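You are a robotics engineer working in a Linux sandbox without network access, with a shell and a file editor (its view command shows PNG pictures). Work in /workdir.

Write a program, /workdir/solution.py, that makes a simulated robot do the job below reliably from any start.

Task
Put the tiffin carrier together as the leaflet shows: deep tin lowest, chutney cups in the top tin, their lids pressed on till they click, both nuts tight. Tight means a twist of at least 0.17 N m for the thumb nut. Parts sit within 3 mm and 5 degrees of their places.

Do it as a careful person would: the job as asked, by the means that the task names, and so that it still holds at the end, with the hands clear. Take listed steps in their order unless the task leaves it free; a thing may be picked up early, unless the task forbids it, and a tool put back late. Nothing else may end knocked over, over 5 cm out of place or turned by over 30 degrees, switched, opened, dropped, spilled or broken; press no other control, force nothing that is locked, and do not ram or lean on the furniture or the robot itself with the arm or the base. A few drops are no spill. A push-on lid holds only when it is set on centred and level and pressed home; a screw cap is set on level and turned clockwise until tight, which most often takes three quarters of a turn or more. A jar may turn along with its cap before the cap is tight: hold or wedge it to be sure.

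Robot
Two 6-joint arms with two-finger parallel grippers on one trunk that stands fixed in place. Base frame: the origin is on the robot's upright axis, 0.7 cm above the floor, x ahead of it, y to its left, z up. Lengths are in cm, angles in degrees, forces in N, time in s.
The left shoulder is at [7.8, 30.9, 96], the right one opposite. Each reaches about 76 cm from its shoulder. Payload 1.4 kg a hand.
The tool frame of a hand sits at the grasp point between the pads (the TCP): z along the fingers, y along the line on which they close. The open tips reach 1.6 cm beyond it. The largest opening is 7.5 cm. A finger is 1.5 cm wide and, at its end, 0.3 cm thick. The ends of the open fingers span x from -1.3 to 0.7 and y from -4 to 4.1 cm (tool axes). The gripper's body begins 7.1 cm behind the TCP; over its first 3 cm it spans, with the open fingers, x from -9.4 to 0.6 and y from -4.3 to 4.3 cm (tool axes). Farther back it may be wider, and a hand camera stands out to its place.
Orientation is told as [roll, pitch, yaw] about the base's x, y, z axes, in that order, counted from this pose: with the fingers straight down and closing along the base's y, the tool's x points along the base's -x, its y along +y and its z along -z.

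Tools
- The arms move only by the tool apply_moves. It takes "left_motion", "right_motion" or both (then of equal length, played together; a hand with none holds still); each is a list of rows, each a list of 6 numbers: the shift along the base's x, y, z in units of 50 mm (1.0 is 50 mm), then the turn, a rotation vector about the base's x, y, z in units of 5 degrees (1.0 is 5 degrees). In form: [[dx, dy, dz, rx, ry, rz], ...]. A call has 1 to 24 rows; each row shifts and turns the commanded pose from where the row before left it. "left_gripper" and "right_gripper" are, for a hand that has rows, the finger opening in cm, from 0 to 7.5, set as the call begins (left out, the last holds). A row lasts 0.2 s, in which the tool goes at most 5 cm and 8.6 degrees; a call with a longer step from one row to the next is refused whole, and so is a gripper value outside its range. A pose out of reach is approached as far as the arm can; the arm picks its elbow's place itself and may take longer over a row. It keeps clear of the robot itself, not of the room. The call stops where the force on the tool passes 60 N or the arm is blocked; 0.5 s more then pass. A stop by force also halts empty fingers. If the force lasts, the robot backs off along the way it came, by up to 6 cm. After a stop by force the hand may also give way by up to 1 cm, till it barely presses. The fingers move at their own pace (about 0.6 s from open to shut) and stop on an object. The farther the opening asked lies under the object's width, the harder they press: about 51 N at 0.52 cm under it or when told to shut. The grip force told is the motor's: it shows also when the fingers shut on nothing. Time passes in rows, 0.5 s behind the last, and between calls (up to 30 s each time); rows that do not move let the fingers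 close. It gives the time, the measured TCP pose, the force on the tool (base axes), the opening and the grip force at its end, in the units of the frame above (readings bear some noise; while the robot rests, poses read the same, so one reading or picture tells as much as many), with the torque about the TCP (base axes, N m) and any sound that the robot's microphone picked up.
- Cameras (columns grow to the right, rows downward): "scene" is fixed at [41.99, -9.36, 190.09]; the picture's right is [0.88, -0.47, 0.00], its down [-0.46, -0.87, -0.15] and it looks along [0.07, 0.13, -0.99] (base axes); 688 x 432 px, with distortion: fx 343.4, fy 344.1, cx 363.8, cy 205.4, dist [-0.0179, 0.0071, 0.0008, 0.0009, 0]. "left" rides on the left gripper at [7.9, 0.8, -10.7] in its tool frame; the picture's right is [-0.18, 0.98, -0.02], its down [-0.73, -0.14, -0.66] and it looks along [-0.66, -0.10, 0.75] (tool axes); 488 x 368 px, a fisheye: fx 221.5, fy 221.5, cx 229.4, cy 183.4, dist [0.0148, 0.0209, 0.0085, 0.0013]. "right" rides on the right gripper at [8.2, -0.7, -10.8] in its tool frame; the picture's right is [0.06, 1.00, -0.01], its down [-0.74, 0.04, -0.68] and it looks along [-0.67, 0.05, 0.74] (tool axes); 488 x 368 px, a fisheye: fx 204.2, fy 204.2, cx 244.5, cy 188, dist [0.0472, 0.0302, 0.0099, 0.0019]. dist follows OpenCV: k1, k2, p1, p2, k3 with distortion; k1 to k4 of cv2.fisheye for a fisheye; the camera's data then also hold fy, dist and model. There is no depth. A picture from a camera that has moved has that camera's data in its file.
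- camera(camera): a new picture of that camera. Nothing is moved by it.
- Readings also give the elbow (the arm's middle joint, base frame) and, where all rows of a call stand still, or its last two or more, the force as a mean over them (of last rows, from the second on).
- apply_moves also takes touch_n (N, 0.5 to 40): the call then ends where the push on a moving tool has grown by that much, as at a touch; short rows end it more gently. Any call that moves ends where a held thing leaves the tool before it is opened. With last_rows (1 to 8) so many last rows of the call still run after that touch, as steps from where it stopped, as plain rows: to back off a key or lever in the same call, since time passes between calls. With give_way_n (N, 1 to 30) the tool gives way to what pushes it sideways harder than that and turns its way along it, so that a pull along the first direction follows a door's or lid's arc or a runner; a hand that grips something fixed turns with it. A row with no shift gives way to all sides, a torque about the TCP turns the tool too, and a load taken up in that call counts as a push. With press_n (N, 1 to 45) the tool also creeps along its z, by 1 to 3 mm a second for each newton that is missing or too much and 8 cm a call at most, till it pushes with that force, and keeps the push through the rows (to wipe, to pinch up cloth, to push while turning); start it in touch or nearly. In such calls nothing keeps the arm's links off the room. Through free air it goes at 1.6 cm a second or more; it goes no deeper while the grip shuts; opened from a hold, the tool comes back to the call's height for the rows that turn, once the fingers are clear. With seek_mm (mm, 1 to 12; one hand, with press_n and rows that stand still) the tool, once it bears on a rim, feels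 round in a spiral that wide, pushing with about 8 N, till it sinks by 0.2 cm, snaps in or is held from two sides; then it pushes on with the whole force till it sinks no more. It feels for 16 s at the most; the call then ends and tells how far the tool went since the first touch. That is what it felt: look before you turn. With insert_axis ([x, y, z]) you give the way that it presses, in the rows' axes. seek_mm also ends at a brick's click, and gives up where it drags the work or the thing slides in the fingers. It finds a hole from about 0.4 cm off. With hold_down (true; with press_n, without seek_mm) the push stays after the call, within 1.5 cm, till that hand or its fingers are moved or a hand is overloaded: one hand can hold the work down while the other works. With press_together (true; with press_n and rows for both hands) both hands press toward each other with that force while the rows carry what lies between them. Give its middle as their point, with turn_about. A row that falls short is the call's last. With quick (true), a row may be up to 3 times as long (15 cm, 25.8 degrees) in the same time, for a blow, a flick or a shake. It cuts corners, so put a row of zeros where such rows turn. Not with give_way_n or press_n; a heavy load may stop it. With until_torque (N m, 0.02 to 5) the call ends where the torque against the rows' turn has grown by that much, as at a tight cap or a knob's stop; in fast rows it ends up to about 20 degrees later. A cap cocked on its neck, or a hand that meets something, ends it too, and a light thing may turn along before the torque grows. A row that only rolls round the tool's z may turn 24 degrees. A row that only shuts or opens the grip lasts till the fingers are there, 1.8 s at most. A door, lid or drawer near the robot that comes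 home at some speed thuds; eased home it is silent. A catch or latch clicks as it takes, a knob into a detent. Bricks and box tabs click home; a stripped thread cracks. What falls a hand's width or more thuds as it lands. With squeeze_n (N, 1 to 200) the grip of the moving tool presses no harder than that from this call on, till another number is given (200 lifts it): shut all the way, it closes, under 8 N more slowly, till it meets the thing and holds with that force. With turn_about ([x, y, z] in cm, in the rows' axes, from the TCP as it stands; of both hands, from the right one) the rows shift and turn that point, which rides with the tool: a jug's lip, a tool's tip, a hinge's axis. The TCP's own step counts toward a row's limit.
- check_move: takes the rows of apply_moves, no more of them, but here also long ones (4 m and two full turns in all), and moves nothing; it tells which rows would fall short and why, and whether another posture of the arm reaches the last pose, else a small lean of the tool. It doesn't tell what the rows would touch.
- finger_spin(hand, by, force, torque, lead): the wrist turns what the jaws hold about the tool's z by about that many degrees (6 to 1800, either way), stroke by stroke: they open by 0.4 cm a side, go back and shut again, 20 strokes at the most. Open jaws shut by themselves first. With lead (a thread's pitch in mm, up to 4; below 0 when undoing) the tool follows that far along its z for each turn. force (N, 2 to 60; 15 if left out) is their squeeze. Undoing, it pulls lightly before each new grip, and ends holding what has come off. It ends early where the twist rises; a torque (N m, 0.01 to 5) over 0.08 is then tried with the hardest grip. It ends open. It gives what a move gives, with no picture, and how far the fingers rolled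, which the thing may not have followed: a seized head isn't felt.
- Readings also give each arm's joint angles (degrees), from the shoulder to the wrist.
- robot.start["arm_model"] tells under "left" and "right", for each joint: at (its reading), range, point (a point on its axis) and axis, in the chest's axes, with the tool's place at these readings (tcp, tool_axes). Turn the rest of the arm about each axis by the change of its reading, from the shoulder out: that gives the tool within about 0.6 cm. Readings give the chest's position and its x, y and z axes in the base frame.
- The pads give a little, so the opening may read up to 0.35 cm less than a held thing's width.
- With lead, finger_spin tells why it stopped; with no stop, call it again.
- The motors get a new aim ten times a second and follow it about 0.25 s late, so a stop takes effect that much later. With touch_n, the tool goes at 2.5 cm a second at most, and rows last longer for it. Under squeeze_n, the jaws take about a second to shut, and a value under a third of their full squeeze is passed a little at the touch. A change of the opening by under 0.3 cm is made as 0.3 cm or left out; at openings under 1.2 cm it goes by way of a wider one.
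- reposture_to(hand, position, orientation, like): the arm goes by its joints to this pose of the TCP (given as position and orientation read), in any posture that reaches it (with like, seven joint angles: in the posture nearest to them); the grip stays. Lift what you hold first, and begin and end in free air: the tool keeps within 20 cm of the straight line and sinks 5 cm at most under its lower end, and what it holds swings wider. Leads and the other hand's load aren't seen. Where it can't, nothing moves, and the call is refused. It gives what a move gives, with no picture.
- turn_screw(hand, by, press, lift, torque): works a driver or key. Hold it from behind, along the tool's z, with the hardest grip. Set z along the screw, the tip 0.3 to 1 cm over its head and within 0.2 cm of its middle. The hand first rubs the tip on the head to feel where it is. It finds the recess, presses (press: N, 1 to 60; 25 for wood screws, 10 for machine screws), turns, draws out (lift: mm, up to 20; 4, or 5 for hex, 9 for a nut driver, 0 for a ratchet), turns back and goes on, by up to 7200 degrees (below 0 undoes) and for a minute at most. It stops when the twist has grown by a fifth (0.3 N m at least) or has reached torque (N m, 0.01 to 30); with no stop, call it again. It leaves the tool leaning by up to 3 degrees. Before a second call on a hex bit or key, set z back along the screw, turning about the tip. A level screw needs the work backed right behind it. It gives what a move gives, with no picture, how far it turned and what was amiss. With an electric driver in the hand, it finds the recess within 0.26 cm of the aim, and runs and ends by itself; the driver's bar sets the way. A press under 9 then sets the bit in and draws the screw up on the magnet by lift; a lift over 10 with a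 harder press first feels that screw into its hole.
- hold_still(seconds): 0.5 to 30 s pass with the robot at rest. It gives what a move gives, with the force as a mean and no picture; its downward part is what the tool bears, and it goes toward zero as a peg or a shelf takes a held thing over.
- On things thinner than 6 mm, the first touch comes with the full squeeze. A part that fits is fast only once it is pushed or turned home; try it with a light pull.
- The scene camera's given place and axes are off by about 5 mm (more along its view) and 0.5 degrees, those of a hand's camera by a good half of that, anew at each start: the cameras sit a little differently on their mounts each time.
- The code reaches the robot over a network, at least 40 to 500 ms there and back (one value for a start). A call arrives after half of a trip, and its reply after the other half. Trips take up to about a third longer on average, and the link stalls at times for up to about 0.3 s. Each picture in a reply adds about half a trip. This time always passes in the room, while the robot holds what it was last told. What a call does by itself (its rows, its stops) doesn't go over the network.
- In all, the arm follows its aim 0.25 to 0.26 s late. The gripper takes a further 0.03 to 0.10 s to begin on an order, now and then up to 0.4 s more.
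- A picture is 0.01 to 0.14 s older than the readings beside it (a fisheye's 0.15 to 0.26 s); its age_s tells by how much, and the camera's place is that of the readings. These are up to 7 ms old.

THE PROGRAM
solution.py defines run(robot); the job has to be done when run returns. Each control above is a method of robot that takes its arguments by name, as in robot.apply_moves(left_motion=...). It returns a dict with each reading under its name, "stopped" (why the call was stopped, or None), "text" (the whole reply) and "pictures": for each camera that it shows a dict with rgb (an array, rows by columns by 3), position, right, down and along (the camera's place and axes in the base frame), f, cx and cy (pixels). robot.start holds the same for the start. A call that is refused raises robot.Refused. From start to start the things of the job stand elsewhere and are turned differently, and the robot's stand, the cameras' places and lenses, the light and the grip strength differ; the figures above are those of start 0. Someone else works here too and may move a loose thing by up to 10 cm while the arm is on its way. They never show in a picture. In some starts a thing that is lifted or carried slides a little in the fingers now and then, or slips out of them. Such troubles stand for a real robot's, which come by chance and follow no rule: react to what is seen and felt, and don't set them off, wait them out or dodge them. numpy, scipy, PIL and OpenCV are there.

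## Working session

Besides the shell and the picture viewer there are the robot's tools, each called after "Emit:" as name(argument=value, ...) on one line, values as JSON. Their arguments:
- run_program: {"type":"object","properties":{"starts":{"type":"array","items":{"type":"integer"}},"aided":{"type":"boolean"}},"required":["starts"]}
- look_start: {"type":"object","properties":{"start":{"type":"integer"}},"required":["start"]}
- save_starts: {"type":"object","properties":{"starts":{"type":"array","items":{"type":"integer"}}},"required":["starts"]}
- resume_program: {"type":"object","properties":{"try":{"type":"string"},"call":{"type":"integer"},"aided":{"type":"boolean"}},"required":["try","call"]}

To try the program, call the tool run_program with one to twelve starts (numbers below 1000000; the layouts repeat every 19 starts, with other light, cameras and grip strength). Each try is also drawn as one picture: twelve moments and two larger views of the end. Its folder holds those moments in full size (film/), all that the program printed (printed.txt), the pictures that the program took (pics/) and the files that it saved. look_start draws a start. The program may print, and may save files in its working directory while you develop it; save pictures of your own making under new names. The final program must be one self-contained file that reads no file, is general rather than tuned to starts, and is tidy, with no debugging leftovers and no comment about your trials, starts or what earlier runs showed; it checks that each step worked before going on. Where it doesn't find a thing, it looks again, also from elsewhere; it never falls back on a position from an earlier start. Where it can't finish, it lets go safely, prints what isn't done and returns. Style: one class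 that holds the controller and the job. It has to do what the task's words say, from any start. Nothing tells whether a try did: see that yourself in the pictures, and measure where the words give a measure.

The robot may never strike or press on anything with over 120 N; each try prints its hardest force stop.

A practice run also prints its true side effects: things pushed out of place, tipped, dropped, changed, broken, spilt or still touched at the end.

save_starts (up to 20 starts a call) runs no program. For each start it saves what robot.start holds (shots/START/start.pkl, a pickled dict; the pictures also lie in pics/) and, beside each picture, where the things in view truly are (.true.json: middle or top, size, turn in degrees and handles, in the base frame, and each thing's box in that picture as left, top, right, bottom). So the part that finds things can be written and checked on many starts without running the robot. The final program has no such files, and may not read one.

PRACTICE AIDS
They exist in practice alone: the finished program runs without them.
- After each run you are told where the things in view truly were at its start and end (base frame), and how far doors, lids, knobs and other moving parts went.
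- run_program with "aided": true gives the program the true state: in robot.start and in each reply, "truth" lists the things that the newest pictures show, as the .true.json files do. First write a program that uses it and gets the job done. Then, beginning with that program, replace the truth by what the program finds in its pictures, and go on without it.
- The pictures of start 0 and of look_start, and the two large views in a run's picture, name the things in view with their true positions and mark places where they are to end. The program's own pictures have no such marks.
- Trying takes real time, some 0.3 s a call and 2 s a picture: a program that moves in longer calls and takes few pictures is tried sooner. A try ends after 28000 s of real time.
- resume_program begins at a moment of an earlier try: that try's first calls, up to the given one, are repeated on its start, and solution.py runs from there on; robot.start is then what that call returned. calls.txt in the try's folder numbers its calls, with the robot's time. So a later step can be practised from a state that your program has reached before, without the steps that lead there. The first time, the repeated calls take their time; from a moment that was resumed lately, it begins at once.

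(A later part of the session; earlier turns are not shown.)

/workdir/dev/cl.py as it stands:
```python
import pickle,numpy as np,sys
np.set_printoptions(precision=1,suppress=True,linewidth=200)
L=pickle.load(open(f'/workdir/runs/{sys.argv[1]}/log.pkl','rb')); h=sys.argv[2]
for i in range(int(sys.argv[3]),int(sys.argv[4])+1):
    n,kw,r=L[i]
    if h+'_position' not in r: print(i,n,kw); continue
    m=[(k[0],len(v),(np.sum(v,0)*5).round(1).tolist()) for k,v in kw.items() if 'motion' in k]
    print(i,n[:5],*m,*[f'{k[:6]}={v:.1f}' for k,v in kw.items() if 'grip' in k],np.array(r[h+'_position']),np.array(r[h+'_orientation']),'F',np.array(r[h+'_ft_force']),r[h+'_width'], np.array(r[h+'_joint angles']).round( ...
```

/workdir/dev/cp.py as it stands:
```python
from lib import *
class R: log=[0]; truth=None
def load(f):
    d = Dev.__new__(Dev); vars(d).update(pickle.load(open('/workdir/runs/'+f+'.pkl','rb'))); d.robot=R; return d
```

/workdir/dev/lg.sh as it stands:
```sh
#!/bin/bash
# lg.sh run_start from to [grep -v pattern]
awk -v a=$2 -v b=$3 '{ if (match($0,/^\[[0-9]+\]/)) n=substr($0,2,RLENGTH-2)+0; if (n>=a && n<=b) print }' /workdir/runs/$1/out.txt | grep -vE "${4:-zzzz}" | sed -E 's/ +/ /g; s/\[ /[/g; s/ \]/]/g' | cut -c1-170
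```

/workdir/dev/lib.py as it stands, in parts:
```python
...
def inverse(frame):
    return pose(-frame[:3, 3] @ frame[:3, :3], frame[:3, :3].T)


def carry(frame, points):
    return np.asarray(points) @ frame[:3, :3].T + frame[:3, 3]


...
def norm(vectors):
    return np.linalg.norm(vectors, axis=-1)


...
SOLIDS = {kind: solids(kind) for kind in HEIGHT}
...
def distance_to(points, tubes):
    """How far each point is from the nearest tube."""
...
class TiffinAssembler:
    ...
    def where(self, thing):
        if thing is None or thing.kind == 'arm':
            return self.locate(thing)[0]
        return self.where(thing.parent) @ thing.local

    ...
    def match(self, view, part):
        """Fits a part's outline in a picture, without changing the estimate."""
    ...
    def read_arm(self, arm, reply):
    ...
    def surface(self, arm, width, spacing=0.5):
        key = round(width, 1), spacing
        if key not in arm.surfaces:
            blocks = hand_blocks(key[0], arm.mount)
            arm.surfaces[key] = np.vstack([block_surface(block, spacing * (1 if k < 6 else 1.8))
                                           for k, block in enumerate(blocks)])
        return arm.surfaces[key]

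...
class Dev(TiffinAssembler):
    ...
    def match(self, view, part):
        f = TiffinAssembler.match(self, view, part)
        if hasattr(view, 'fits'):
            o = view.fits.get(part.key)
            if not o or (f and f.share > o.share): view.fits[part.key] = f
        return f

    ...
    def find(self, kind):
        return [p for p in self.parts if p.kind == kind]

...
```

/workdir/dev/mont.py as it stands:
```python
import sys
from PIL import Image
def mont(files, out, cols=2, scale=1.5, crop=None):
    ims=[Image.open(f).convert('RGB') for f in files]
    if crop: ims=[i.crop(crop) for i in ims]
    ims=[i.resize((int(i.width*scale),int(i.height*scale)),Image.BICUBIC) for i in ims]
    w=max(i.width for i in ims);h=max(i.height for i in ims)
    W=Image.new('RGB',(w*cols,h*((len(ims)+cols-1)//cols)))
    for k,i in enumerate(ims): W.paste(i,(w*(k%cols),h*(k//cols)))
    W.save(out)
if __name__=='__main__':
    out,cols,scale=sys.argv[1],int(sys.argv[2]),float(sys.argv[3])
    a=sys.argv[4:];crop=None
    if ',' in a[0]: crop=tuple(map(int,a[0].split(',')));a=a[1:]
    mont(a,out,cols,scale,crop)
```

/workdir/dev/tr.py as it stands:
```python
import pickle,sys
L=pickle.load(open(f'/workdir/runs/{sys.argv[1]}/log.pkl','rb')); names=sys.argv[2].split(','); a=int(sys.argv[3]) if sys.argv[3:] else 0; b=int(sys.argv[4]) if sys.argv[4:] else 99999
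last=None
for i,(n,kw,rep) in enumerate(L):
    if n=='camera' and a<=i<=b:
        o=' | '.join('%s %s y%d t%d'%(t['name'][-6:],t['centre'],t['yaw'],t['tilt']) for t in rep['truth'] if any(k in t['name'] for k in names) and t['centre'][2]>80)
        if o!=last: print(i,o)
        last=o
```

```bash
cd /workdir/dev; python cl.py 030_start73 left 1280 1314 | grep -v camera | cut -c1-150; echo;  python cl.py 030_start75 left 1450 1466 | grep -v camera| cut -c1-150; python mont.py /tmp/m.png 2 0.6 ../runs/030_start73/ov_{1297,1305}.jpg ../runs/030_start73/ov_{1230,1231}.jpg
```

```text
1280 apply ('l', 1, [0.0, 0.0, 0.0, 0.0, 0.0, 0.0]) [41.2 18.7 91. ] [ -0.4 -26.2  22.4] F [-1.7  1.1  0. ] 3.91 
1282 apply ('l', 1, [0.2, 0.1, 0.1, -0.1, 0.1, 0.2]) [41.4 18.8 91.1] [ -0.3 -25.8  22.7] F [-2.1  1.3 -0.1] 3.91 
1283 apply ('l', 1, [0.0, 0.0, 0.0, 0.0, 0.0, 0.0]) left_g=0.0 [41.4 19.  91.1] [  0.  -25.9  22.8] F [-0.6 -0.1  0.1] 2.4 
1284 apply ('l', 22, [0.3, -0.2, -0.4, 4.4, -3.4, -132.0]) [42.2 19.2 91. ] [   5.   -24.2 -111.1] F [1.9 0.1 0.7] 2.38 
1285 apply ('l', 1, [0.1, 0.3, 0.0, 0.9, -1.2, 0.4]) [42.1 19.1 91. ] [   5.3  -23.9 -111. ] F [1.3 1.4 3.7] 2.38 
1286 apply ('l', 1, [0.0, 0.0, 0.0, 0.0, 0.0, 0.0]) left_g=3.9 [42.  19.1 90.8] [   5.3  -24.  -111.1] F [ 0.6 -0.4  0.8] 3.89 
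1287 apply ('l', 23, [-0.6, -0.2, 0.3, -5.2, 4.5, 131.5]) [41.2 18.8 91. ] [ -0.4 -26.1  22.5] F [0.5 0.4 0.1] 3.89 
1288 apply ('l', 1, [0.0, 0.0, 0.0, 0.0, 0.0, 0.0]) [41.3 18.8 91. ] [ -0.5 -26.1  22.5] F [-0.2 -0.3 -0.8] 3.89 
1290 apply ('l', 1, [0.1, 0.1, 0.1, -0.1, 0.1, 0.2]) [41.4 18.9 91. ] [ -0.4 -25.8  22.7] F [-2.1  1.4 -0.2] 3.89 
1291 apply ('l', 1, [0.0, 0.0, 0.0, 0.0, 0.0, 0.0]) left_g=0.0 [41.3 18.8 91. ] [  0.  -25.9  22.4] F [-3.4  2.1  0.4] 2.38 
1292 apply ('l', 22, [0.4, -0.2, -0.4, 4.3, -3.4, -132.0]) [42.1 19.1 90.9] [   5.   -24.3 -110.9] F [-1.8  1.6  1.1] 2.38 
1293 apply ('l', 1, [0.0, 0.2, 0.0, 0.9, -1.2, 0.6]) [42.1 19.1 90.9] [   5.5  -24.  -110.6] F [3.2 0.  2. ] 2.38 
1294 apply ('l', 1, [0.0, 0.0, 0.0, 0.0, 0.0, 0.0]) left_g=3.9 [42.1 19.1 90.9] [   5.3  -24.  -110.6] F [0.3 1.  0.9] 3.89 
1295 apply ('l', 23, [-0.6, -0.1, 0.3, -5.1, 4.5, 131.3]) [41.4 18.8 91. ] [ -0.8 -26.   22.7] F [ 2.2 -0.6  0.2] 3.89 
1296 apply ('l', 1, [0.0, 0.0, 0.0, 0.0, 0.0, 0.0]) [41.3 18.8 91. ] [ -0.8 -26.   22.6] F [0.2 0.6 0. ] 3.89 
1298 apply ('l', 1, [0.1, 0.1, 0.1, 0.1, 0.1, 0.1]) [41.4 18.9 91. ] [ -0.5 -26.   22.8] F [ 1.8 -1.3 -0.2] 3.89 
1299 apply ('l', 1, [0.0, 0.0, 0.0, 0.0, 0.0, 0.0]) left_g=0.0 [41.4 18.9 90.9] [ -0.2 -26.   22.8] F [-0.5 -0.6  1.2] 2.4 
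1300 apply ('l', 22, [0.4, -0.2, -0.4, 4.2, -3.4, -131.9]) [42.1 19.1 90.8] [   5.   -24.2 -111.1] F [-1.7  0.2  0.2] 2.42 
1301 apply ('l', 1, [0.0, 0.2, -0.1, 1.0, -1.2, 0.4]) [42.1 19.  90.8] [   5.5  -24.  -111. ] F [1.7 1.  4. ] 2.42 
1302 apply ('l', 1, [0.0, 0.0, 0.0, 0.0, 0.0, 0.0]) left_g=3.9 [42.1 19.  90.8] [   5.6  -24.  -111.2] F [1.5 1.4 1.3] 3.91 
1303 apply ('l', 23, [-0.5, -0.1, 0.4, -5.2, 4.5, 131.5]) [41.2 18.7 90.8] [ -0.6 -25.9  22.3] F [-1.5  1.2  0.1] 3.91 
1304 apply ('l', 1, [0.0, 0.0, 0.0, 0.0, 0.0, 0.0]) [41.2 18.7 90.8] [ -0.6 -25.9  22.2] F [-0.6  0.5 -0.4] 3.91 
1306 apply ('l', 1, [0.2, 0.1, 0.1, 0.0, -0.0, 0.3]) [41.5 18.9 91. ] [ -0.2 -25.9  22.7] F [-3.3  1.7 -0.7] 3.91 
1307 apply ('l', 1, [0.0, 0.0, 0.0, 0.0, 0.0, 0.0]) left_g=0.0 [41.4 18.8 91. ] [  0.1 -25.9  22.6] F [-3.9  2.3  0.8] 2.35 
1308 apply ('l', 22, [0.3, -0.2, -0.5, 4.2, -3.3, -132.1]) [42.1 19.  90.9] [   5.4  -24.2 -111.1] F [-1.   0.   1.3] 2.35 
1309 apply ('l', 1, [0.0, 0.2, 0.1, 0.8, -1.6, 0.5]) [42.1 19.  90.9] [   5.7  -23.9 -110.8] F [2.8 0.6 4.5] 2.35 
1310 apply ('l', 1, [0.0, 0.0, 0.0, 0.0, 0.0, 0.0]) left_g=3.9 [41.9 18.8 90.7] [   5.7  -23.8 -111. ] F [ 1.5 -0.3  0.6] 3.86 
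1311 apply ('l', 23, [-0.5, -0.1, 0.3, -5.1, 4.9, 131.3]) [41.3 18.8 90.8] [ -0.4 -25.8  22.6] F [ 0.4 -0.9 -0.1] 3.86 
1312 apply ('l', 1, [0.0, 0.0, 0.0, 0.0, 0.0, 0.0]) [41.3 18.8 90.8] [ -0.4 -25.8  22.5] F [-0.1  0.2  0. ] 3.86 
1314 apply ('l', 1, [0.1, 0.1, 0.1, -0.0, -0.1, 0.1]) [41.4 18.9 90.9] [ -0.4 -25.8  22.7] F [-1.8  0.1  0.4] 3.86 

1451 apply ('l', 1, [0.0, 0.0, 0.0, 0.0, 0.0, 0.0]) left_g=0.0 [43.1 12.7 91.5] [ -0.1 -26.5  18. ] F [ 3.1 -0.6  0.5] 2.42 
1452 apply ('l', 22, [-0.2, 0.3, -0.5, 2.4, 1.6, -132.7]) [42.7 12.7 91.3] [   0.8  -24.1 -114.7] F [0.  0.6 0.7] 2.38 
1453 apply ('l', 1, [-0.0, -0.2, -0.0, -0.2, -0.5, 0.4]) [42.7 12.7 91.3] [   0.9  -24.1 -114.7] F [-3.7  0.   0.8] 2.38 
1454 apply ('l', 1, [0.0, 0.0, 0.0, 0.0, 0.0, 0.0]) left_g=3.9 [42.7 12.8 91.3] [   0.9  -24.1 -114.7] F [ 0.3  0.1 -1. ] 3.89 
1455 apply ('l', 23, [0.3, -0.1, 0.5, -2.1, -1.0, 132.3]) [43.  12.6 91.5] [  0.3 -26.4  17.8] F [ 0.1 -0.3  0.7] 3.89 
1456 apply ('l', 1, [0.0, 0.0, 0.0, 0.0, 0.0, 0.0]) [43.  12.6 91.5] [  0.3 -26.4  17.7] F [-0.7  1.1  0. ] 3.89 
1458 apply ('l', 1, [0.0, 0.0, 0.0, 0.0, 0.0, 0.0]) left_g=0.0 [43.  12.6 91.5] [  0.2 -26.4  17.8] F [-3.5  1.4  0.2] 2.44 
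1459 apply ('l', 22, [-0.2, 0.3, -0.5, 2.4, 1.6, -132.6]) [42.8 12.9 91.2] [   0.8  -23.6 -114.6] F [-2.3  1.7  0.1] 2.44 
1460 apply ('l', 1, [0.0, 0.0, -0.1, 0.2, -0.7, 0.4]) [42.8 12.9 91.2] [   0.9  -23.6 -114.5] F [ 2.1 -0.1  3.1] 2.44 
1461 apply ('l', 1, [0.0, 0.0, 0.0, 0.0, 0.0, 0.0]) left_g=3.9 [42.9 12.8 91.2] [   1.   -23.6 -114.5] F [0.3 0.7 0.3] 3.94 
1462 apply ('l', 23, [0.2, -0.3, 0.5, -2.6, -0.8, 132.2]) [43.  12.3 91.4] [  0.  -26.2  17.4] F [ 4.1 -1.6  0.9] 3.94 
1463 apply ('l', 1, [0.0, 0.0, 0.0, 0.0, 0.0, 0.0]) [43.1 12.4 91.4] [  0.  -26.3  17.6] F [-0.4 -0.2  0.5] 3.94 
1465 apply ('l', 1, [0.1, 0.2, 0.1, -0.0, -0.1, 0.2]) [43.1 12.5 91.4] [  0.  -26.3  17.8] F [ 0.1 -0.4 -0.6] 3.94 
1466 apply ('l', 1, [0.1, 0.1, 0.1, -0.1, -0.1, 0.1]) [43.2 12.7 91.5] [  0.1 -26.2  18.1] F [-0.7  0.6 -1.2] 3.94 
```

View /tmp/m.png

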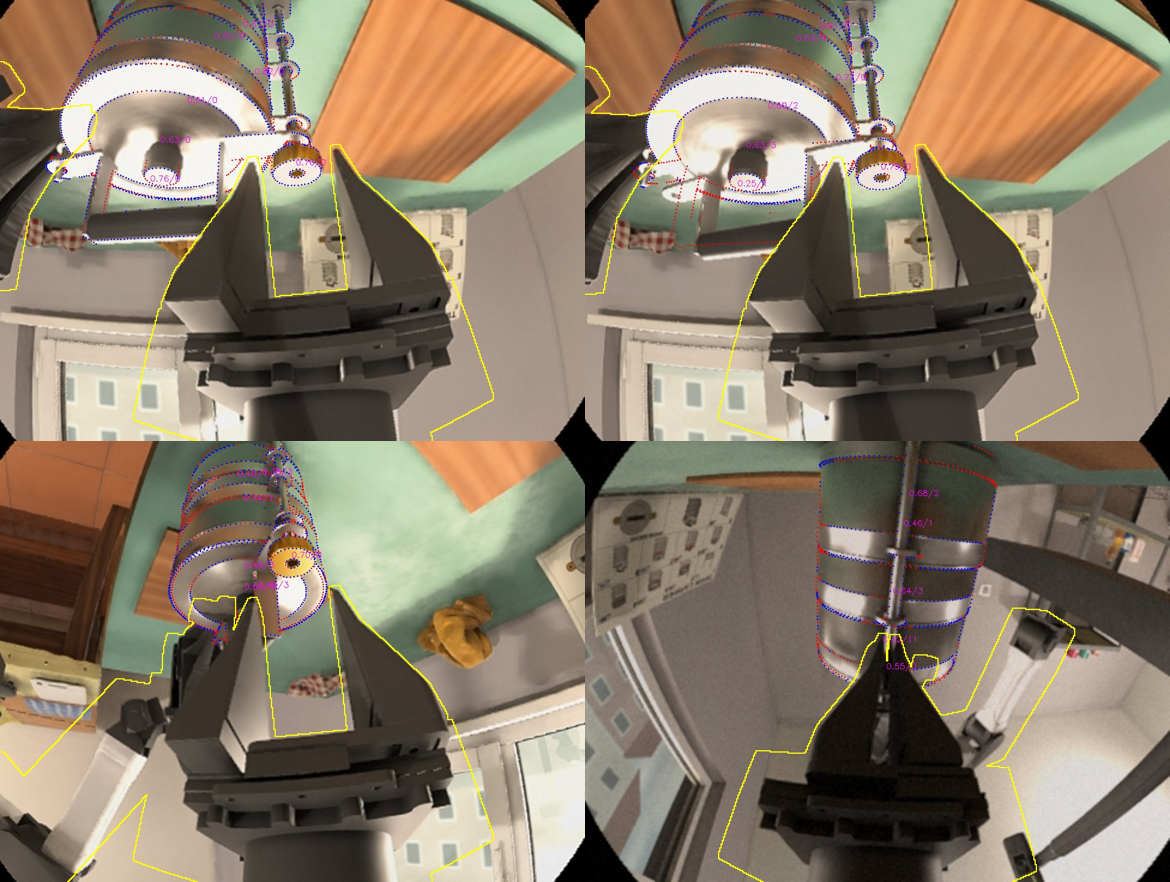

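```bash
cd /workdir/dev; cat > t54.py <<'E'
from cp import *
import sys
d=load(sys.argv[1]+'/cp_'+sys.argv[2]); arm=getattr(d,sys.argv[3]); self=d
L=pickle.load(open(f'/workdir/runs/{sys.argv[1]}/log.pkl','rb'))
h=d.find('handle')[0]; H=d.where(h); tubes=SOLIDS['handle']*d.scale
for i in map(int,sys.argv[4:]):
    d.read_arm(arm,L[i][2]); T=d.where(arm); P=d.surface(arm,arm.width,0.25); Q=carry(inverse(H)@T,P)
    o=''
    for name,t in (('bar',tubes[:9]),('post',tubes[9:19]),('tab',tubes[19:])):
        D=distance_to(Q,t); k=D.argmin(); o+=' | %s %.2f tool %s h %s'%(name,D[k],P[k].round(1),Q[k].round(1))
    print(i,o)
E
OMP_NUM_THREADS=1 python t54.py 030_start73 14 left 1241 1291 1292 1294 1295 1299 1300 1302 1303; OMP_NUM_THREADS=1 python t54.py 030_start75 14 left 1451 1452 1454 1455 1458 1459 1461 1462;  OMP_NUM_THREADS=1 python t54.py 030_start70 15 left 1924 1925 1928 1940 1942 1943
```

```text
1241  | bar 1.60 tool [-0.2 -2.2 -2.3] h [4.9 0.6 5.3] | post 1.41 tool [ 0.1 -2.3 -2.5] h [4.8 0.9 5.3] | tab 1.15 tool [ 0.7 -1.2  1.6] h [6.1 0.1 1.4]
1291  | bar 1.41 tool [-0.4 -2.2 -2.3] h [4.8 0.6 5.2] | post 1.21 tool [-0.1 -2.3 -2.5] h [4.6 0.9 5.2] | tab 0.96 tool [ 0.7 -1.2  1.6] h [5.9 0.2 1.2]
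1292  | bar 1.42 tool [-2.8  1.8 -1.2] h [ 4.8 -0.6  5.1] | post 1.28 tool [-2.8  1.8 -1.2] h [ 4.8 -0.6  5.1] | tab 0.95 tool [0.7 1.2 1.6] h [ 6.8 -1.2  1.2]
1294  | bar 1.35 tool [-2.8  2.4 -1.2] h [ 4.5 -1.   5.1] | post 1.10 tool [-2.8  2.6 -1.2] h [ 4.4 -1.2  5.1] | tab 1.32 tool [0.2 2.  1.6] h [ 6.1 -1.6  1.4]
1295  | bar 0.68 tool [-0.4 -2.9 -2.1] h [4.1 0.5 5. ] | post 0.50 tool [-0.1 -3.  -2.3] h [4.  0.8 5. ] | tab 0.91 tool [ 0.7 -2.   1.6] h [5.1 0.1 1.2]
1299  | bar 1.38 tool [-0.4 -2.3 -2.5] h [4.8 0.5 5.2] | post 1.19 tool [-0.1 -2.4 -2.6] h [4.6 0.9 5.2] | tab 0.83 tool [ 0.7 -1.2  1.6] h [5.9 0.1 1.1]
1300  | bar 1.37 tool [-2.8  1.8 -1.2] h [ 4.8 -0.5  5. ] | post 1.23 tool [-2.8  1.8 -1.2] h [ 4.8 -0.5  5. ] | tab 0.84 tool [0.7 1.2 1.6] h [ 6.8 -1.2  1. ]
1302  | bar 1.24 tool [-2.8  2.4 -1.2] h [ 4.4 -1.   5. ] | post 0.99 tool [-2.8  2.6 -1.2] h [ 4.3 -1.1  5.1] | tab 1.24 tool [0.2 2.  1.6] h [ 6.  -1.6  1.3]
1303  | bar 0.68 tool [-0.7 -2.9 -2.1] h [4.1 0.4 4.9] | post 0.49 tool [-0.4 -3.  -2.3] h [4.  0.7 5. ] | tab 0.73 tool [ 0.7 -2.   1.6] h [5.1 0.3 1. ]
1451  | bar 1.31 tool [-0.1 -2.4 -2.6] h [4.7 0.7 5.3] | post 1.10 tool [ 0.1 -2.4 -2.6] h [4.6 0.9 5.2] | tab 0.84 tool [ 0.7 -1.2  1.6] h [ 6.  -0.   1.1]
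1452  | bar 0.95 tool [-2.8  1.8 -1.2] h [ 4.5 -0.3  5. ] | post 0.86 tool [-2.8  1.8 -1.2] h [ 4.5 -0.3  5. ] | tab 0.77 tool [0.7 1.2 1.6] h [ 6.5 -0.7  1. ]
1454  | bar 0.90 tool [-2.8  2.4 -1.2] h [ 4.2 -0.7  5.1] | post 0.65 tool [-2.8  2.6 -1.2] h [ 4.1 -0.9  5.1] | tab 0.97 tool [0.7 2.  1.6] h [ 6.1 -1.4  1.1]
1455  | bar 0.58 tool [-0.4 -3.  -2.3] h [4.1 0.3 5. ] | post 0.38 tool [-0.1 -3.  -2.3] h [4.  0.6 4.9] | tab 0.83 tool [ 0.7 -2.2  1.6] h [ 5.  -0.1  1.1]
1458  | bar 1.25 tool [-0.3 -2.4 -2.6] h [4.6 0.7 5.3] | post 1.03 tool [-0.1 -2.4 -2.6] h [4.5 0.9 5.2] | tab 0.79 tool [ 0.7 -1.4  1.6] h [5.7 0.1 1. ]
1459  | bar 1.10 tool [-2.9  1.9 -1.4] h [ 4.6 -0.4  5.2] | post 0.99 tool [-2.9  1.9 -1.4] h [ 4.6 -0.4  5.2] | tab 0.72 tool [0.7 1.2 1.6] h [ 6.7 -0.9  1. ]
1461  | bar 1.01 tool [-2.8  2.2 -1.2] h [ 4.4 -0.7  5. ] | post 0.77 tool [-2.8  2.4 -1.2] h [ 4.3 -0.9  5. ] | tab 1.03 tool [0.6 2.  1.6] h [ 6.1 -1.5  1.1]
1462  | bar 0.33 tool [-0.4 -3.  -2.3] h [3.8 0.3 4.9] | post 0.15 tool [-0.1 -3.  -2.3] h [3.8 0.6 4.8] | tab 0.72 tool [ 0.7 -2.   1.6] h [ 4.9 -0.   1. ]
1924  | bar 1.65 tool [-2.5  1.9 -0.8] h [ 4.6 -1.4  4.9] | post 1.40 tool [-2.5  1.9 -0.8] h [ 4.6 -1.4  4.9] | tab 1.36 tool [0.7 2.  1.6] h [ 6.  -1.8  1.2]
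1925  | bar 0.32 tool [-1.2 -2.7 -1.6] h [3.7 0.1 4.7] | post 0.16 tool [-0.9 -2.8 -1.8] h [3.6 0.5 4.7] | tab 0.82 tool [ 0.7 -2.2  1.6] h [4.3 0.2 1.1]
1928  | bar 1.14 tool [-1.1 -2.  -1.9] h [4.5 0.4 5. ] | post 0.98 tool [-0.8 -2.1 -2.1] h [4.4 0.7 5. ] | tab 0.85 tool [ 0.7 -1.3  1.6] h [5.2 0.2 1.1]
1940  | bar 1.60 tool [-2.5  1.2 -0.8] h [ 4.9 -0.7  4.8] | post 1.42 tool [-2.5  1.3 -0.8] h [ 4.9 -0.9  4.8] | tab 0.88 tool [ 0.7 -1.2  1.6] h [7.  1.  1.1]
1942  | bar 1.75 tool [-2.6  2.  -1. ] h [ 4.7 -1.4  4.9] | post 1.49 tool [-2.6  2.  -1. ] h [ 4.7 -1.4  4.9] | tab 1.26 tool [ 0.7 -2.   1.6] h [7.2 1.9 0.9]
1943  | bar 0.24 tool [-2.5 -2.6 -1.2] h [3.7 0.2 4.6] | post 0.14 tool [-2.2 -2.6 -1.4] h [3.6 0.5 4.6] | tab 0.76 tool [ 0.1 -2.   1.6] h [4.3 1.2 0.9]
```

```bash
cd /workdir/dev; ./lg.sh 030_start67 1143 1220 'frame true' | cut -c1-150; python tr.py 030_start67 frame,nut 1160 1225
```

```text
[1143] CHECKPOINT 13
[1143] STEP 14 start_nut ['left', 4.0] t=1203
[1143] plan nut 12 right cost 2.0 tilt 25 0.2s
[1143] plan nut 13 right cost 2.8 tilt 37 0.2s
[1148] follow nut 0.69/54 0.73/51 moved [-0.01 -0.02 -0.] [0.1 -0.1 0.] 
[1155] lower 0.10 of 0.00 in 7 calls miss [-0.02 0.04] lag [-0.01 0.16 0.1]
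[1157] follow nut 0.66/63 0.69/62 moved [-0.02 -0.02 -0.] [0. -0.1 -0.] 
[1162] lower 0.11 of 0.00 in 5 calls miss [-0.13 0.02] lag [-0.16 0.19 -0.03]
[1166] lower 0.02 of 0.00 in 4 calls miss [-0.17 0.03] lag [-0.24 0.19 -0.]
[1167] shut 2.24 26.6
[1170] follow nut 0.69/49 0.68/50 moved [0.08 0.26 -0.02] [-0.1 -1.4 -0.3] 
[1177] follow nut 0.49/50 0.52/42 0.60/48 0.57/50 moved [-0.02 -0.08 -0.06] [0.3 -0.3 -0.] 
[1177] follow frame 0.44/1071 0.44/1078 0.45/1043 moved [-0.01 0. -0.] [0. 0. 0.1] 
[1181] lower 0.12 of 0.00 in 4 calls miss [0.02 0.04] lag [-0.09 -0.04 -0.24]
[1184] follow nut 0.56/57 0.59/47 moved [-0. -0.03 -0.01] [0. -0.2 0.] 
[1184] follow frame 0.45/1034 0.44/1071 0.45/1044 moved [-0.01 0. -0.] [-0. 0. 0.1] 
[1198] shake [0.04 -0.03 -0.01]
[1202] shake [0.3 0.18 0.03]
[1205] shake [-0.49 -0.12 0.03]
[1208] lower 0.38 of 0.75 in 24 calls miss [-0.05 0.09] lag [-0.16 0.13 0.64]
[1212] follow frame 0.46/1016 0.44/1048 0.41/1052 moved [-0.01 0.01 -0.] [0. 0. 0.1] 
[1212] follow nut 0.46/50 0.49/41 moved [-0. -0.02 0.01] [0. 0.1 -0.] 
[1212] seat error nut [0.18 0.25] z/s 15.96
[1212] nut true [45.1, 3.3, 89.9] -151.0 1 err [0. 0.51 -0.48] yaw 57.7 tilt 0.8
[1212] frame true [44.8, -3.5, 81.6] -94.0 0 err [0.09 0.58 -0.4] yaw 1.1 tilt 0.1
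[1215] !! None heard: thud
[1219] follow frame 0.39/1012 0.38/1016 0.38/1000 moved [0.02 -0.01 -0.] [0. 0. 0.3] 
[1219] follow nut 0.00/64 0.08/59 0.15/81 0.15/82 moved [0. 0. 0.] [0. 0. 0.] FAILED
Setback: the nut is not to be seen on the carrier
1170  frame [44.8, -3.5, 81.6] y-94 t0
1176  frame [44.8, -3.5, 81.6] y-94 t0 | mb nut [45.1, 2.8, 91.6] y-152 t0
1183  frame [44.8, -3.5, 81.6] y-94 t0 | mb nut [45.3, 3.2, 91.2] y-152 t0
1211  frame [44.8, -3.5, 81.6] y-94 t0 | mb nut [45.1, 3.3, 89.9] y-151 t1
1218  frame [44.8, -3.5, 81.6] y-94 t0
```

```bash
cd /workdir/dev; cat att.py | head -30; python att.py 030_start74 1950 2240  030_start74 950 1300 030_start67 1250 1600 030_start63 250 480 030_start75 850 1140 2>&1 | cut -c1-170
```

```text
"""att.py RUN from to : one line per insertion attempt"""
import sys,re,numpy as np
def nums(s): return [float(x) for x in re.findall(r'-?\d+\.?\d*(?:e[-+]\d+)?',s)]
for run,a,b in zip(*[iter(sys.argv[1:])]*3):
    low='';T=[];F={}; print(run)
    for l in open('/workdir/runs/%s/out.txt'%run):
        m=re.match(r'\[(\d+)\] +(.*)',l)
        if not m or not int(a)<=int(m[1])<=int(b): continue
        s=m[2]
        if s.startswith('lower'):
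            n=nums(s)
            if n[1]>0: low+='low %.2f/%.2f n%d miss %.2f '%(n[0],n[1],n[2],np.abs(n[3:-3]).max())
        elif s.startswith('follow'):
            k=s.split()[1]=='frame'; F.setdefault(k,[]).append(max(float(x) for x in re.findall(r'(\d\.\d\d)/',s)))
        elif s.startswith('seat error'): se=nums(s[s.index('['):]); T=[]
        elif ' true ' in s and low:
            T.append(np.array(nums(s[s.index('['):])))
            if len(T)==2:
                p,f=T; print(m[1],low,'| se %.2f %.2f | relerr %s yawerr %.1f | tilt %d/%.1f ftilt %d dyaw %d | sh'%(*se[:2],' '.join('%.2f'%x for x in p[5:8]-f[5:8]),p[8]-f[8],p[4],p[9],f[4],(p[3]-f[3]+90)%180-90),*F.get(False,[])[-2:],'f',*F.get(True,[])[-2:]); low='';F={}
030_start74
2010 low 0.34/0.75 n26 miss 0.18  | se 0.20 0.29 | relerr -0.08 -0.12 -0.13 yawerr -5.2 | tilt 1/1.2 ftilt 0 dyaw -25 | sh 0.51 0.54 f 0.57 0.53
2044 low 0.57/0.75 n26 miss 0.13  | se 0.15 0.03 | relerr -0.06 -0.01 -0.08 yawerr -5.2 | tilt 0/0.4 ftilt 0 dyaw -25 | sh 0.54 0.49 f 0.55 0.55
030_start74
993 low 0.29/0.77 n27 miss 0.13  | se 0.11 0.38 | relerr -0.03 0.07 -0.08 yawerr 49.9 | tilt 2/1.5 ftilt 0 dyaw 48 | sh 0.7 0.72 f 0.58 0.61
1023 low 0.29/0.77 n22 miss 0.12  | se 0.13 0.42 | relerr 0.11 0.00 -0.19 yawerr 50.7 | tilt 1/0.9 ftilt 0 dyaw 47 | sh 0.63 0.7 f 0.62 0.64
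1055 low 0.29/0.77 n24 miss 0.11  | se 0.09 0.36 | relerr 0.11 0.00 -0.13 yawerr 51.3 | tilt 1/0.7 ftilt 0 dyaw 49 | sh 0.68 0.68 f 0.62 0.63
1090 low 0.30/0.77 n24 miss 0.25  | se 0.17 0.38 | relerr 0.00 -0.08 -0.10 yawerr 52.1 | tilt 2/1.1 ftilt 0 dyaw 44 | sh 0.63 0.69 f 0.63 0.63
1118 low 0.32/0.77 n20 miss 0.31  | se 0.27 0.41 | relerr 0.01 -0.09 -0.17 yawerr 52.3 | tilt 1/1.0 ftilt 0 dyaw 45 | sh 0.7 0.68 f 0.62 0.61
1150 low 0.25/0.77 n24 miss 0.23  | se 0.21 0.45 | relerr 0.05 -0.05 -0.04 yawerr 52.5 | tilt 1/1.1 ftilt 0 dyaw 45 | sh 0.69 0.71 f 0.61 0.65
1183 low 0.23/0.77 n22 miss 0.23  | se 0.25 0.44 | relerr -0.02 -0.06 -0.05 yawerr 52.7 | tilt 1/1.5 ftilt 0 dyaw 47 | sh 0.64 0.66 f 0.59 0.6
1219 low 0.21/0.77 n28 miss 0.06  | se 0.05 0.44 | relerr 0.04 -0.12 -0.05 yawerr 52.3 | tilt 1/0.3 ftilt 0 dyaw 43 | sh 0.64 0.67 f 0.58 0.59
030_start67
1317 low 0.69/0.75 n16 miss 0.10  | se 0.11 -0.05 | relerr -0.01 -0.19 -0.08 yawerr -13.1 | tilt 0/0.7 ftilt 0 dyaw -77 | sh 0.48 0.49 f 0.41 0.43
1578 low 0.40/0.75 n22 miss 0.14  | se 0.23 0.26 | relerr 0.03 -0.05 -0.07 yawerr -16.2 | tilt 1/0.8 ftilt 0 dyaw -14 | sh 0.44 0.48 f 0.48 0.46
030_start63
300 low 2.52/2.40 n21 miss 0.15 low 0.08/0.15 n21 miss 0.44  | se 0.04 0.67 | relerr -0.02 -0.06 0.01 yawerr 0.9 | tilt 5/5.2 ftilt 0 dyaw -1 | sh 0.65 0.66 f 0.63 0.52
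435 low 2.48/2.40 n19 miss 0.09 low 0.11/0.15 n17 miss 0.06  | se 0.13 -0.06 | relerr 0.02 0.02 -0.08 yawerr 0.2 | tilt 0/0.3 ftilt 0 dyaw 0 | sh 0.64 0.61 f 0.66 0.51
030_start75
896 low 0.70/0.77 n20 miss 0.35  | se 0.43 -0.03 | relerr -0.02 0.16 -0.11 yawerr -33.0 | tilt 3/1.4 ftilt 0 dyaw -12 | sh 0.74 0.58 f 0.54 0.55
931 low 0.34/0.77 n27 miss 0.22  | se 0.26 0.43 | relerr 0.08 0.26 -0.05 yawerr -32.4 | tilt 0/0.3 ftilt 0 dyaw -13 | sh 0.73 0.63 f 0.55 0.59
966 low 0.75/0.77 n27 miss 0.22  | se 0.24 -0.00 | relerr 0.05 0.24 0.01 yawerr -32.0 | tilt 0/0.2 ftilt 0 dyaw -11 | sh 0.72 0.59 f 0.56 0.59
1075 low 0.25/0.25 n15 miss 0.07 low 0.70/0.77 n15 miss 0.30  | se 0.42 0.02 | relerr 0.03 -0.06 0.03 yawerr -37.1 | tilt 1/1.0 ftilt 0 dyaw -68 | sh 0.78 0.69 f 0.53 0.4
1101 low 0.71/0.77 n18 miss 0.24  | se 0.36 0.01 | relerr 0.01 -0.15 0.02 yawerr -36.3 | tilt 0/0.9 ftilt 0 dyaw -69 | sh 0.74 0.73 f 0.56 0.52
```

```bash
cd /workdir/dev; python tr.py 030_start74 cup 960 1400 | cut -c1-230 | awk 'NR%2==1' | head -24; ls ../runs/030_start74/ov_105*; python mont.py /tmp/m.png 2 0.9 250,150,730,520 ../runs/030_start74/ov_{1054,1055,1218,1219}.jpg
```

```text
961 ey cup [48.8, -0.2, 86.1] y-60 t0 | ey cup [43.9, -2.4, 86.1] y-39 t0 | ey cup [48.3, -5.5, 86.1] y-3 t0 | up lid [43.9, -2.4, 87.5] y32 t0 | up lid [48.7, -0.3, 89.2] y-48 t1
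996 ey cup [48.8, -0.1, 86.1] y-60 t0 | ey cup [44.0, -2.3, 86.1] y-39 t0 | ey cup [48.3, -5.4, 86.1] y-4 t0 | up lid [44.0, -2.3, 87.5] y31 t0 | up lid [48.4, -0.5, 88.9] y-48 t1
1026 ey cup [48.8, 0.0, 86.1] y-58 t0 | ey cup [43.9, -2.2, 86.1] y-39 t0 | ey cup [48.3, -5.3, 86.1] y-4 t0 | up lid [43.9, -2.2, 87.5] y31 t0 | up lid [48.3, -0.5, 88.9] y-49 t1
1059 ey cup [48.7, -0.2, 86.1] y-58 t0 | ey cup [43.9, -2.3, 86.1] y-40 t0 | ey cup [48.2, -5.4, 86.1] y-4 t0 | up lid [43.9, -2.3, 87.5] y31 t0 | up lid [48.2, -0.3, 89.0] y-48 t1
1093 ey cup [48.8, -0.1, 86.1] y-55 t0 | ey cup [44.0, -2.2, 86.1] y-40 t0 | ey cup [48.3, -5.3, 86.1] y-4 t0 | up lid [44.0, -2.2, 87.5] y31 t0 | up lid [48.3, -0.6, 89.0] y-53 t1
1121 ey cup [48.9, 0.0, 86.1] y-53 t0 | ey cup [44.0, -2.1, 86.1] y-40 t0 | ey cup [48.3, -5.3, 86.1] y-4 t0 | up lid [44.0, -2.1, 87.5] y31 t0 | up lid [48.5, -0.6, 88.8] y-52 t1
1154 ey cup [48.8, -0.1, 86.1] y-51 t0 | ey cup [44.0, -2.2, 86.1] y-40 t0 | ey cup [48.3, -5.4, 86.1] y-4 t0 | up lid [44.0, -2.2, 87.5] y31 t0 | up lid [48.4, -0.8, 89.0] y-52 t0
1186 ey cup [48.9, 0.0, 86.1] y-45 t0 | ey cup [44.0, -2.2, 86.1] y-40 t0 | ey cup [48.3, -5.3, 86.1] y-4 t0 | up lid [44.0, -2.2, 87.5] y31 t0 | up lid [48.5, -0.7, 89.0] y-50 t1
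1225 ey cup [48.8, 0.0, 86.1] y-45 t0 | ey cup [43.9, -2.1, 86.1] y-40 t0 | ey cup [48.2, -5.2, 86.1] y-4 t0 | up lid [43.9, -2.1, 87.5] y31 t0
1330 ey cup [48.8, 0.0, 86.1] y-45 t0 | ey cup [43.9, -2.1, 86.1] y-40 t0 | ey cup [48.2, -5.2, 86.1] y-4 t0 | up lid [43.9, -2.1, 87.5] y31 t0 | up lid [48.6, 0.0, 89.1] y-52 t1
1359 ey cup [48.9, 0.2, 86.1] y-45 t0 | ey cup [43.9, -2.1, 86.1] y-40 t0 | ey cup [48.2, -5.2, 86.1] y-4 t0 | up lid [43.9, -2.1, 87.5] y31 t0 | up lid [48.9, 0.2, 87.6] y-51 t0
../runs/030_start74/ov_1054.jpg
../runs/030_start74/ov_1055.jpg
../runs/030_start74/ov_1059.jpg
```

View /tmp/m.png

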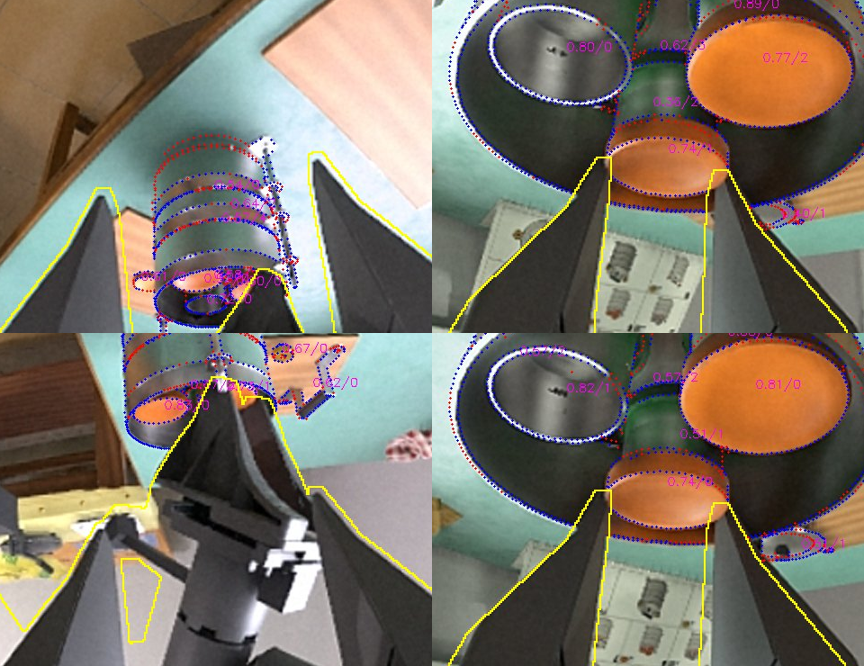

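```bash
cd /workdir/dev; cat > t55.py <<'E'
# true offsets of cup lids / nuts at each seat_error inside insert
import pickle,sys,re,glob,numpy as np
np.set_printoptions(precision=2,suppress=True)
def nums(s): return [float(x) for x in re.findall(r'-?\d+\.?\d*(?:e[-+]\d+)?',s)]
kind=sys.argv[1]
for f in sorted(sum([glob.glob(f'/workdir/runs/{r}_*') for r in sys.argv[2:]],[])):
    L=pickle.load(open(f+'/log.pkl','rb')); low=None; sh=0
    for l in open(f+'/out.txt'):
        m=re.match(r'\[(\d+)\] +(.*)',l)
        if not m: continue
        s=m[2]; i=int(m[1])
        if s.startswith('shake'): sh+=1
        if s.startswith('lower'): n=nums(s); low=n if n[1]>0 else None; shs=sh; sh=0
        if s.startswith('seat error '+kind+' [') and low:
            se=nums(s[s.index('['):])
            T=[t for j in (i-1,i) for t in L[j][2].get('truth',[])]
            if kind=='cup lid':
                lids=[t for t in T if t['name']=='cup lid' and t['centre'][2]>82]; cups=[np.array(t['centre']) for t in T if t['name']=='chutney cup']
                arm=[h for h in('left','right') if 3.5<L[i-2][2][h+'_width']<4.6][0]; p=np.array(L[i-2][2][arm+'_position'])
                t=min(lids,key=lambda t:np.linalg.norm(p[:2]-t['centre'][:2])); c=min(cups,key=lambda c:np.linalg.norm(c-t['centre'])); o=t['centre']-c
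            else:
                fr=[t for t in T if t['name']=='tiffin frame'][0]; arm=[h for h in('left','right') if 1.9<L[i-2][2][h+'_width']<2.7][0]; p=np.array(L[i-2][2][arm+'_position'])
                t=min([t for t in T if t['name']=='thumb nut'],key=lambda t:np.linalg.norm(p-t['centre'])); o=np.array([t['centre'][2]-t['size'][2]/2-fr['centre'][2]-fr['size'][2]/2])
            print(f[-11:].replace('_start','/'),i,'sh%d low %.2f'%(shs,low[0]),'est %.2f %.2f'%tuple(se[:2]),'true',o,t['tilt']); low=None
E
python t55.py 'cup lid' 030 | paste - - | column -t -s$'\t'; python t55.py nut 029 030 | paste - - | column -t -s$'\t'
```

```text
bash: column: command not found
bash: column: command not found
```

```bash
cd /workdir/dev; python t55.py 'cup lid' 030 | sed -E 's/ +/ /g'; python t55.py nut 029 030 | sed -E 's/ +/ /g; s/true.*//' | sort -k8 -n | awk '{printf "%s/%s/%s/%s  ", $3,$5,$7,$8}'
```

```text
030/57 809 sh0 low 0.74 est 0.22 -0.03 true [0. 0.1 1.5] 0
030/57 910 sh0 low 0.66 est 0.29 -0.01 true [0. 0. 1.5] 0
030/57 1010 sh0 low 0.55 est 0.35 -0.03 true [0. 0. 1.5] 1
030/63 898 sh0 low 0.73 est 0.09 -0.03 true [0.1 0. 1.5] 0
030/63 1002 sh0 low 0.62 est 0.19 -0.03 true [0.1 0.1 1.5] 1
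030/63 1107 sh0 low 0.65 est 0.23 -0.04 true [0.1 0. 1.5] 0
030/65 799 sh0 low 0.58 est 0.08 0.07 true [0.1 0. 1.5] 1
030/65 909 sh0 low 0.74 est 0.34 -0.10 true [0. 0.1 1.5] 0
030/65 1021 sh1 low 0.67 est 0.15 0.02 true [0.1 0. 1.5] 1
030/67 748 sh1 low 0.73 est 0.24 -0.01 true [0. 0.1 1.5] 2
030/67 850 sh0 low 0.73 est 0.23 -0.05 true [0.1 0. 1.5] 1
030/67 958 sh1 low 0.71 est 0.03 0.03 true [ 0. -0.1 1.5] 0
030/68 816 sh0 low 0.58 est 0.05 0.08 true [0. 0. 1.5] 0
030/68 904 sh0 low 0.70 est 0.26 -0.06 true [0.1 0. 1.5] 0
030/68 999 sh1 low 0.67 est 0.32 0.05 true [ 0. -0.1 1.6] 1
030/70 776 sh0 low 0.69 est 0.14 0.02 true [0. 0. 1.5] 1
030/70 881 sh0 low 0.73 est 0.15 -0.02 true [0.1 0. 1.5] 1
030/70 987 sh0 low 0.71 est 0.05 0.03 true [0. 0. 1.5] 2
030/73 710 sh0 low 0.69 est 0.27 0.02 true [ 0. -0.1 1.5] 1
030/73 808 sh1 low 0.72 est 0.12 -0.02 true [0. 0. 1.6] 1
030/73 913 sh3 low 0.32 est 0.30 0.37 true [0.2 0.1 2. ] 0
030/73 936 sh0 low 0.73 est 0.24 -0.11 true [0. 0. 1.5] 0
030/74 906 sh0 low 0.75 est 0.21 -0.05 true [0. 0. 1.4] 1
030/74 993 sh3 low 0.29 est 0.11 0.38 true [-0.1 -0.1 1.9] 2
030/74 1023 sh3 low 0.29 est 0.13 0.42 true [ 0. -0.3 2. ] 1
030/74 1055 sh3 low 0.29 est 0.09 0.36 true [-0.2 -0.1 1.9] 1
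030/74 1090 sh3 low 0.30 est 0.17 0.38 true [-0.2 -0.3 1.9] 2
030/74 1118 sh3 low 0.32 est 0.27 0.41 true [ 0. -0.3 2. ] 1
030/74 1150 sh3 low 0.25 est 0.21 0.45 true [-0.1 -0.4 1.9] 1
030/74 1183 sh3 low 0.23 est 0.25 0.44 true [ 0. -0.4 1.9] 1
030/74 1219 sh3 low 0.21 est 0.05 0.44 true [-0.1 -0.3 1.9] 1
030/74 1353 sh1 low 0.79 est 0.30 -0.02 true [0. 0. 1.5] 2
030/74 1507 sh0 low 0.68 est 0.26 -0.04 true [0.1 0. 1.5] 1
030/75 788 sh0 low 0.73 est 0.26 -0.04 true [0. 0. 1.5] 1
030/75 896 sh1 low 0.70 est 0.43 -0.03 true [0. 0. 1.6] 3
030/75 931 sh3 low 0.34 est 0.26 0.43 true [ 0. -0.1 2. ] 0
030/75 966 sh3 low 0.75 est 0.24 -0.00 true [0. 0. 1.5] 0
030/75 1075 sh0 low 0.70 est 0.42 0.02 true [0.1 0. 1.5] 1
030/75 1101 sh1 low 0.71 est 0.36 0.01 true [0.1 0. 1.5] 0
sh2/0.86/0.44/-0.27  sh1/0.79/0.40/-0.25  sh2/0.76/0.41/-0.20  sh0/0.81/0.45/-0.15  sh0/0.72/0.07/-0.13  sh0/0.70/0.23/-0.11  sh0/0.71/0.20/-0.09  sh0/0.61/0.13/-0.06  sh0/0.71/0.29/-0.06  sh0/0.62/0.34/-0.05  sh0/0.69/0.11/-0.05  sh0/0.64/0.12/-0.04  sh0/0.67/0.08/-0.04  sh1/0.70/0.08/-0.03  sh0/0.64/0.11/-0.01  sh0/0.64/0.06/-0.00  sh3/0.57/0.15/0.03  sh0/0.54/0.42/0.04  sh0/0.51/0.07/0.05  sh0/0.49/0.02/0.06  sh0/0.57/0.24/0.07  sh0/0.55/0.13/0.07  sh0/0.58/0.13/0.07  sh0/0.54/0.09/0.08  sh0/0.58/0.17/0.08  sh1/0.59/0.02/0.08  sh0/0.45/0.08/0.09  sh0/0.52/0.08/0.11  sh0/0.57/0.09/0.11  sh2/0.51/0.05/0.12  sh0/0.48/0.50/0.12  sh0/0.48/0.03/0.13  sh0/0.50/0.04/0.13  sh0/0.56/0.25/0.13  sh0/0.51/0.70/0.14  sh0/0.48/0.11/0.15  sh0/0.61/0.09/0.15  sh0/0.53/0.60/0.16  sh2/0.48/0.14/0.16  sh0/0.71/0.24/0.17  sh0/0.49/0.71/0.20  sh0/0.41/0.45/0.22  sh3/0.35/0.27/0.24  sh0/0.33/0.60/0.25  sh0/0.37/0.03/0.25  sh3/0.38/0.18/0.25  sh3/0.40/0.23/0.26  sh3/0.34/0.20/0.29  sh0/0.28/0.10/0.34  sh3/0.21/0.07/0.38  
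```

```bash
cd /workdir/dev; cat replay.py; cat t41.py | head -30; cat case.py
```

```text
"""replay.py RUN STAGE LASTCALL : replays with the run's own code and dumps every follow() as a case"""
import sys,re,glob,pickle,importlib,os,cv2,copy
sys.path.insert(0,'/workdir/dev/libs')
class Done(BaseException): pass
class Replay:
    Refused=ZeroDivisionError
    def __init__(s,run,at,last):
        s.all=pickle.load(open(f'/workdir/runs/{run}/log.pkl','rb')); s.log=s.all[:at+1]; s.last=min(last,len(s.all)-1)
        pics=sorted([f for f in glob.glob(f'/workdir/runs/{run}/pics/*.png') if '/000_' not in f[-16:]],key=lambda f:int(os.path.basename(f).split('_')[0]))
        s.pics=dict(zip([i for i,e in enumerate(s.all) if e[0]=='camera'],pics)); s.start=s.all[0][2]
        s.truth=([e[2]['truth'] for e in s.log if 'truth' in e[2]] or [None])[-1]
    def __getattr__(s,name):
        def call(**kw):
            i=len(s.log)
            if i>s.last: raise Done
            e=s.all[i]; assert e[0]==name,(i,e[0],name); s.log.append(e); rep=copy.deepcopy(e[2])
            if name=='camera': rep['pictures'][kw['camera']]['rgb']=cv2.imread(s.pics[i])[...,::-1].copy()
            if 'truth' in rep: s.truth=rep['truth']
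            return rep
        return call
def setup(run,first,last,L=None):
    L=L or importlib.import_module('lib'+run[:3])
    cps=[(int(a),b) for a,b in re.findall(r'\[(\d+)\] CHECKPOINT (\w+)',open(f'/workdir/runs/{run}/out.txt').read()) if int(a)<=first]
    if not cps: d=L.Dev(Replay(run,0,last))
    else:
        at,stage=cps[-1]
        d=L.Dev.__new__(L.Dev); vars(d).update(pickle.load(open(f'/workdir/runs/{run}/cp_{stage}.pkl','rb'))); d.robot=Replay(run,at,last); d.stage=stage
    d.save_overlays=False
    return L,d
if __name__=='__main__':
    run,first,last=sys.argv[1],int(sys.argv[2]),int(sys.argv[3])
    L,d=setup(run,first,last); old=L.Dev.follow; L.Dev.say=lambda *a:None
    def follow(self,part,views,slacks,*a):
        i=len(self.robot.log)-1
        if i>=first and len(views)<4 and (len(sys.argv)<5 or re.search(sys.argv[4],part.kind)):
            state={k:v for k,v in vars(self).items() if k not in('robot','pending','wood','inland')}
            keep=[a.surfaces for a in self.arms]
            for a_ in self.arms: a_.surfaces={}
            vs=[(v.i,self.robot.pics[v.i],list(self.robot.log[v.i][2]['pictures'].values())[0],v.arm,getattr(v,'angles',0),getattr(v,'reading',0),v.depth.astype('float16')) for v in views]
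            truth=[t for v in views for t in self.robot.log[v.i][2].get('truth',[])]
            pickle.dump((state,part,vs,slacks,truth),open(f'/workdir/cases/{run}_{i:04d}_{part.kind.replace(" ","")}.pkl','wb'))
            for a_,k in zip(self.arms,keep): a_.surfaces=k
        return old(self,part,views,slacks,*a)
    L.Dev.follow=follow
    try: d.assemble()
    except Done: pass
from case import *
import sys
ims=[]
for f in sys.argv[3:]:
    d,p,vs,sl=case(f); d.follow(p,vs,sl); d.report([p]); ims+=draw(d,vs,[p],None,int(sys.argv[1]),int(sys.argv[2]))
save(ims,cols=3)
from lib import *
import glob
class R: log=[0]; truth=None
def case(f):
    state,part,vs,slacks,truth=pickle.load(open(f if f[0]=='/' else glob.glob('/workdir/cases/'+f+'*')[0],'rb'))
    d=Dev.__new__(Dev); vars(d).update(state); d.robot=R(); d.robot.truth=truth; views=[]
    for i,png,pic,arm,angles,reading,depth in vs:
        v=open_view({**pic,'rgb':cv2.imread(png)[...,::-1].copy()}); v.i,v.arm,v.angles,v.reading,v.depth,v.fits=i,arm,angles,reading,depth.astype(float),{}; views.append(v)
    return d,part,views,slacks
def draw(d,views,parts,out='/tmp/m.png',sc=4,size=130,cols=2,dots=True):
    ims=[]
    for v in views:
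        cam=d.locate_camera(v)[0]; im=cv2.resize(v.rgb,None,fx=sc,fy=sc,interpolation=cv2.INTER_CUBIC); v.clear=v.lit; allp=[]
        for p in parts:
            fr=inverse(cam)@d.where(p); e=d.visible_edges(v,p); px=project(v,carry(fr,d.scale*e.points)); allp.append(project(v,carry(fr,[HEIGHT[p.kind]/2*UP])))
            for q in px if dots else (): cv2.circle(im,tuple(np.round((q+.5)*sc-.5).astype(int).tolist()),1,(255,0,0),-1)
        c=(np.vstack(allp).mean(0)*sc).astype(int); h=size*sc//2; im=np.pad(im,((h,h),(h,h),(0,0))); c=c.clip(0,[v.rgb.shape[1]*sc,v.rgb.shape[0]*sc]); ims.append(im[c[1]:c[1]+2*h,c[0]:c[0]+2*h])
    if out: save(ims,out,cols)
    return ims
def save(ims,out='/tmp/m.png',cols=2):
    ims=ims+[0*ims[0]]*(-len(ims)%cols); cv2.imwrite(out,np.vstack([np.hstack(ims[i:i+cols]) for i in range(0,len(ims),cols)])[...,::-1])
```

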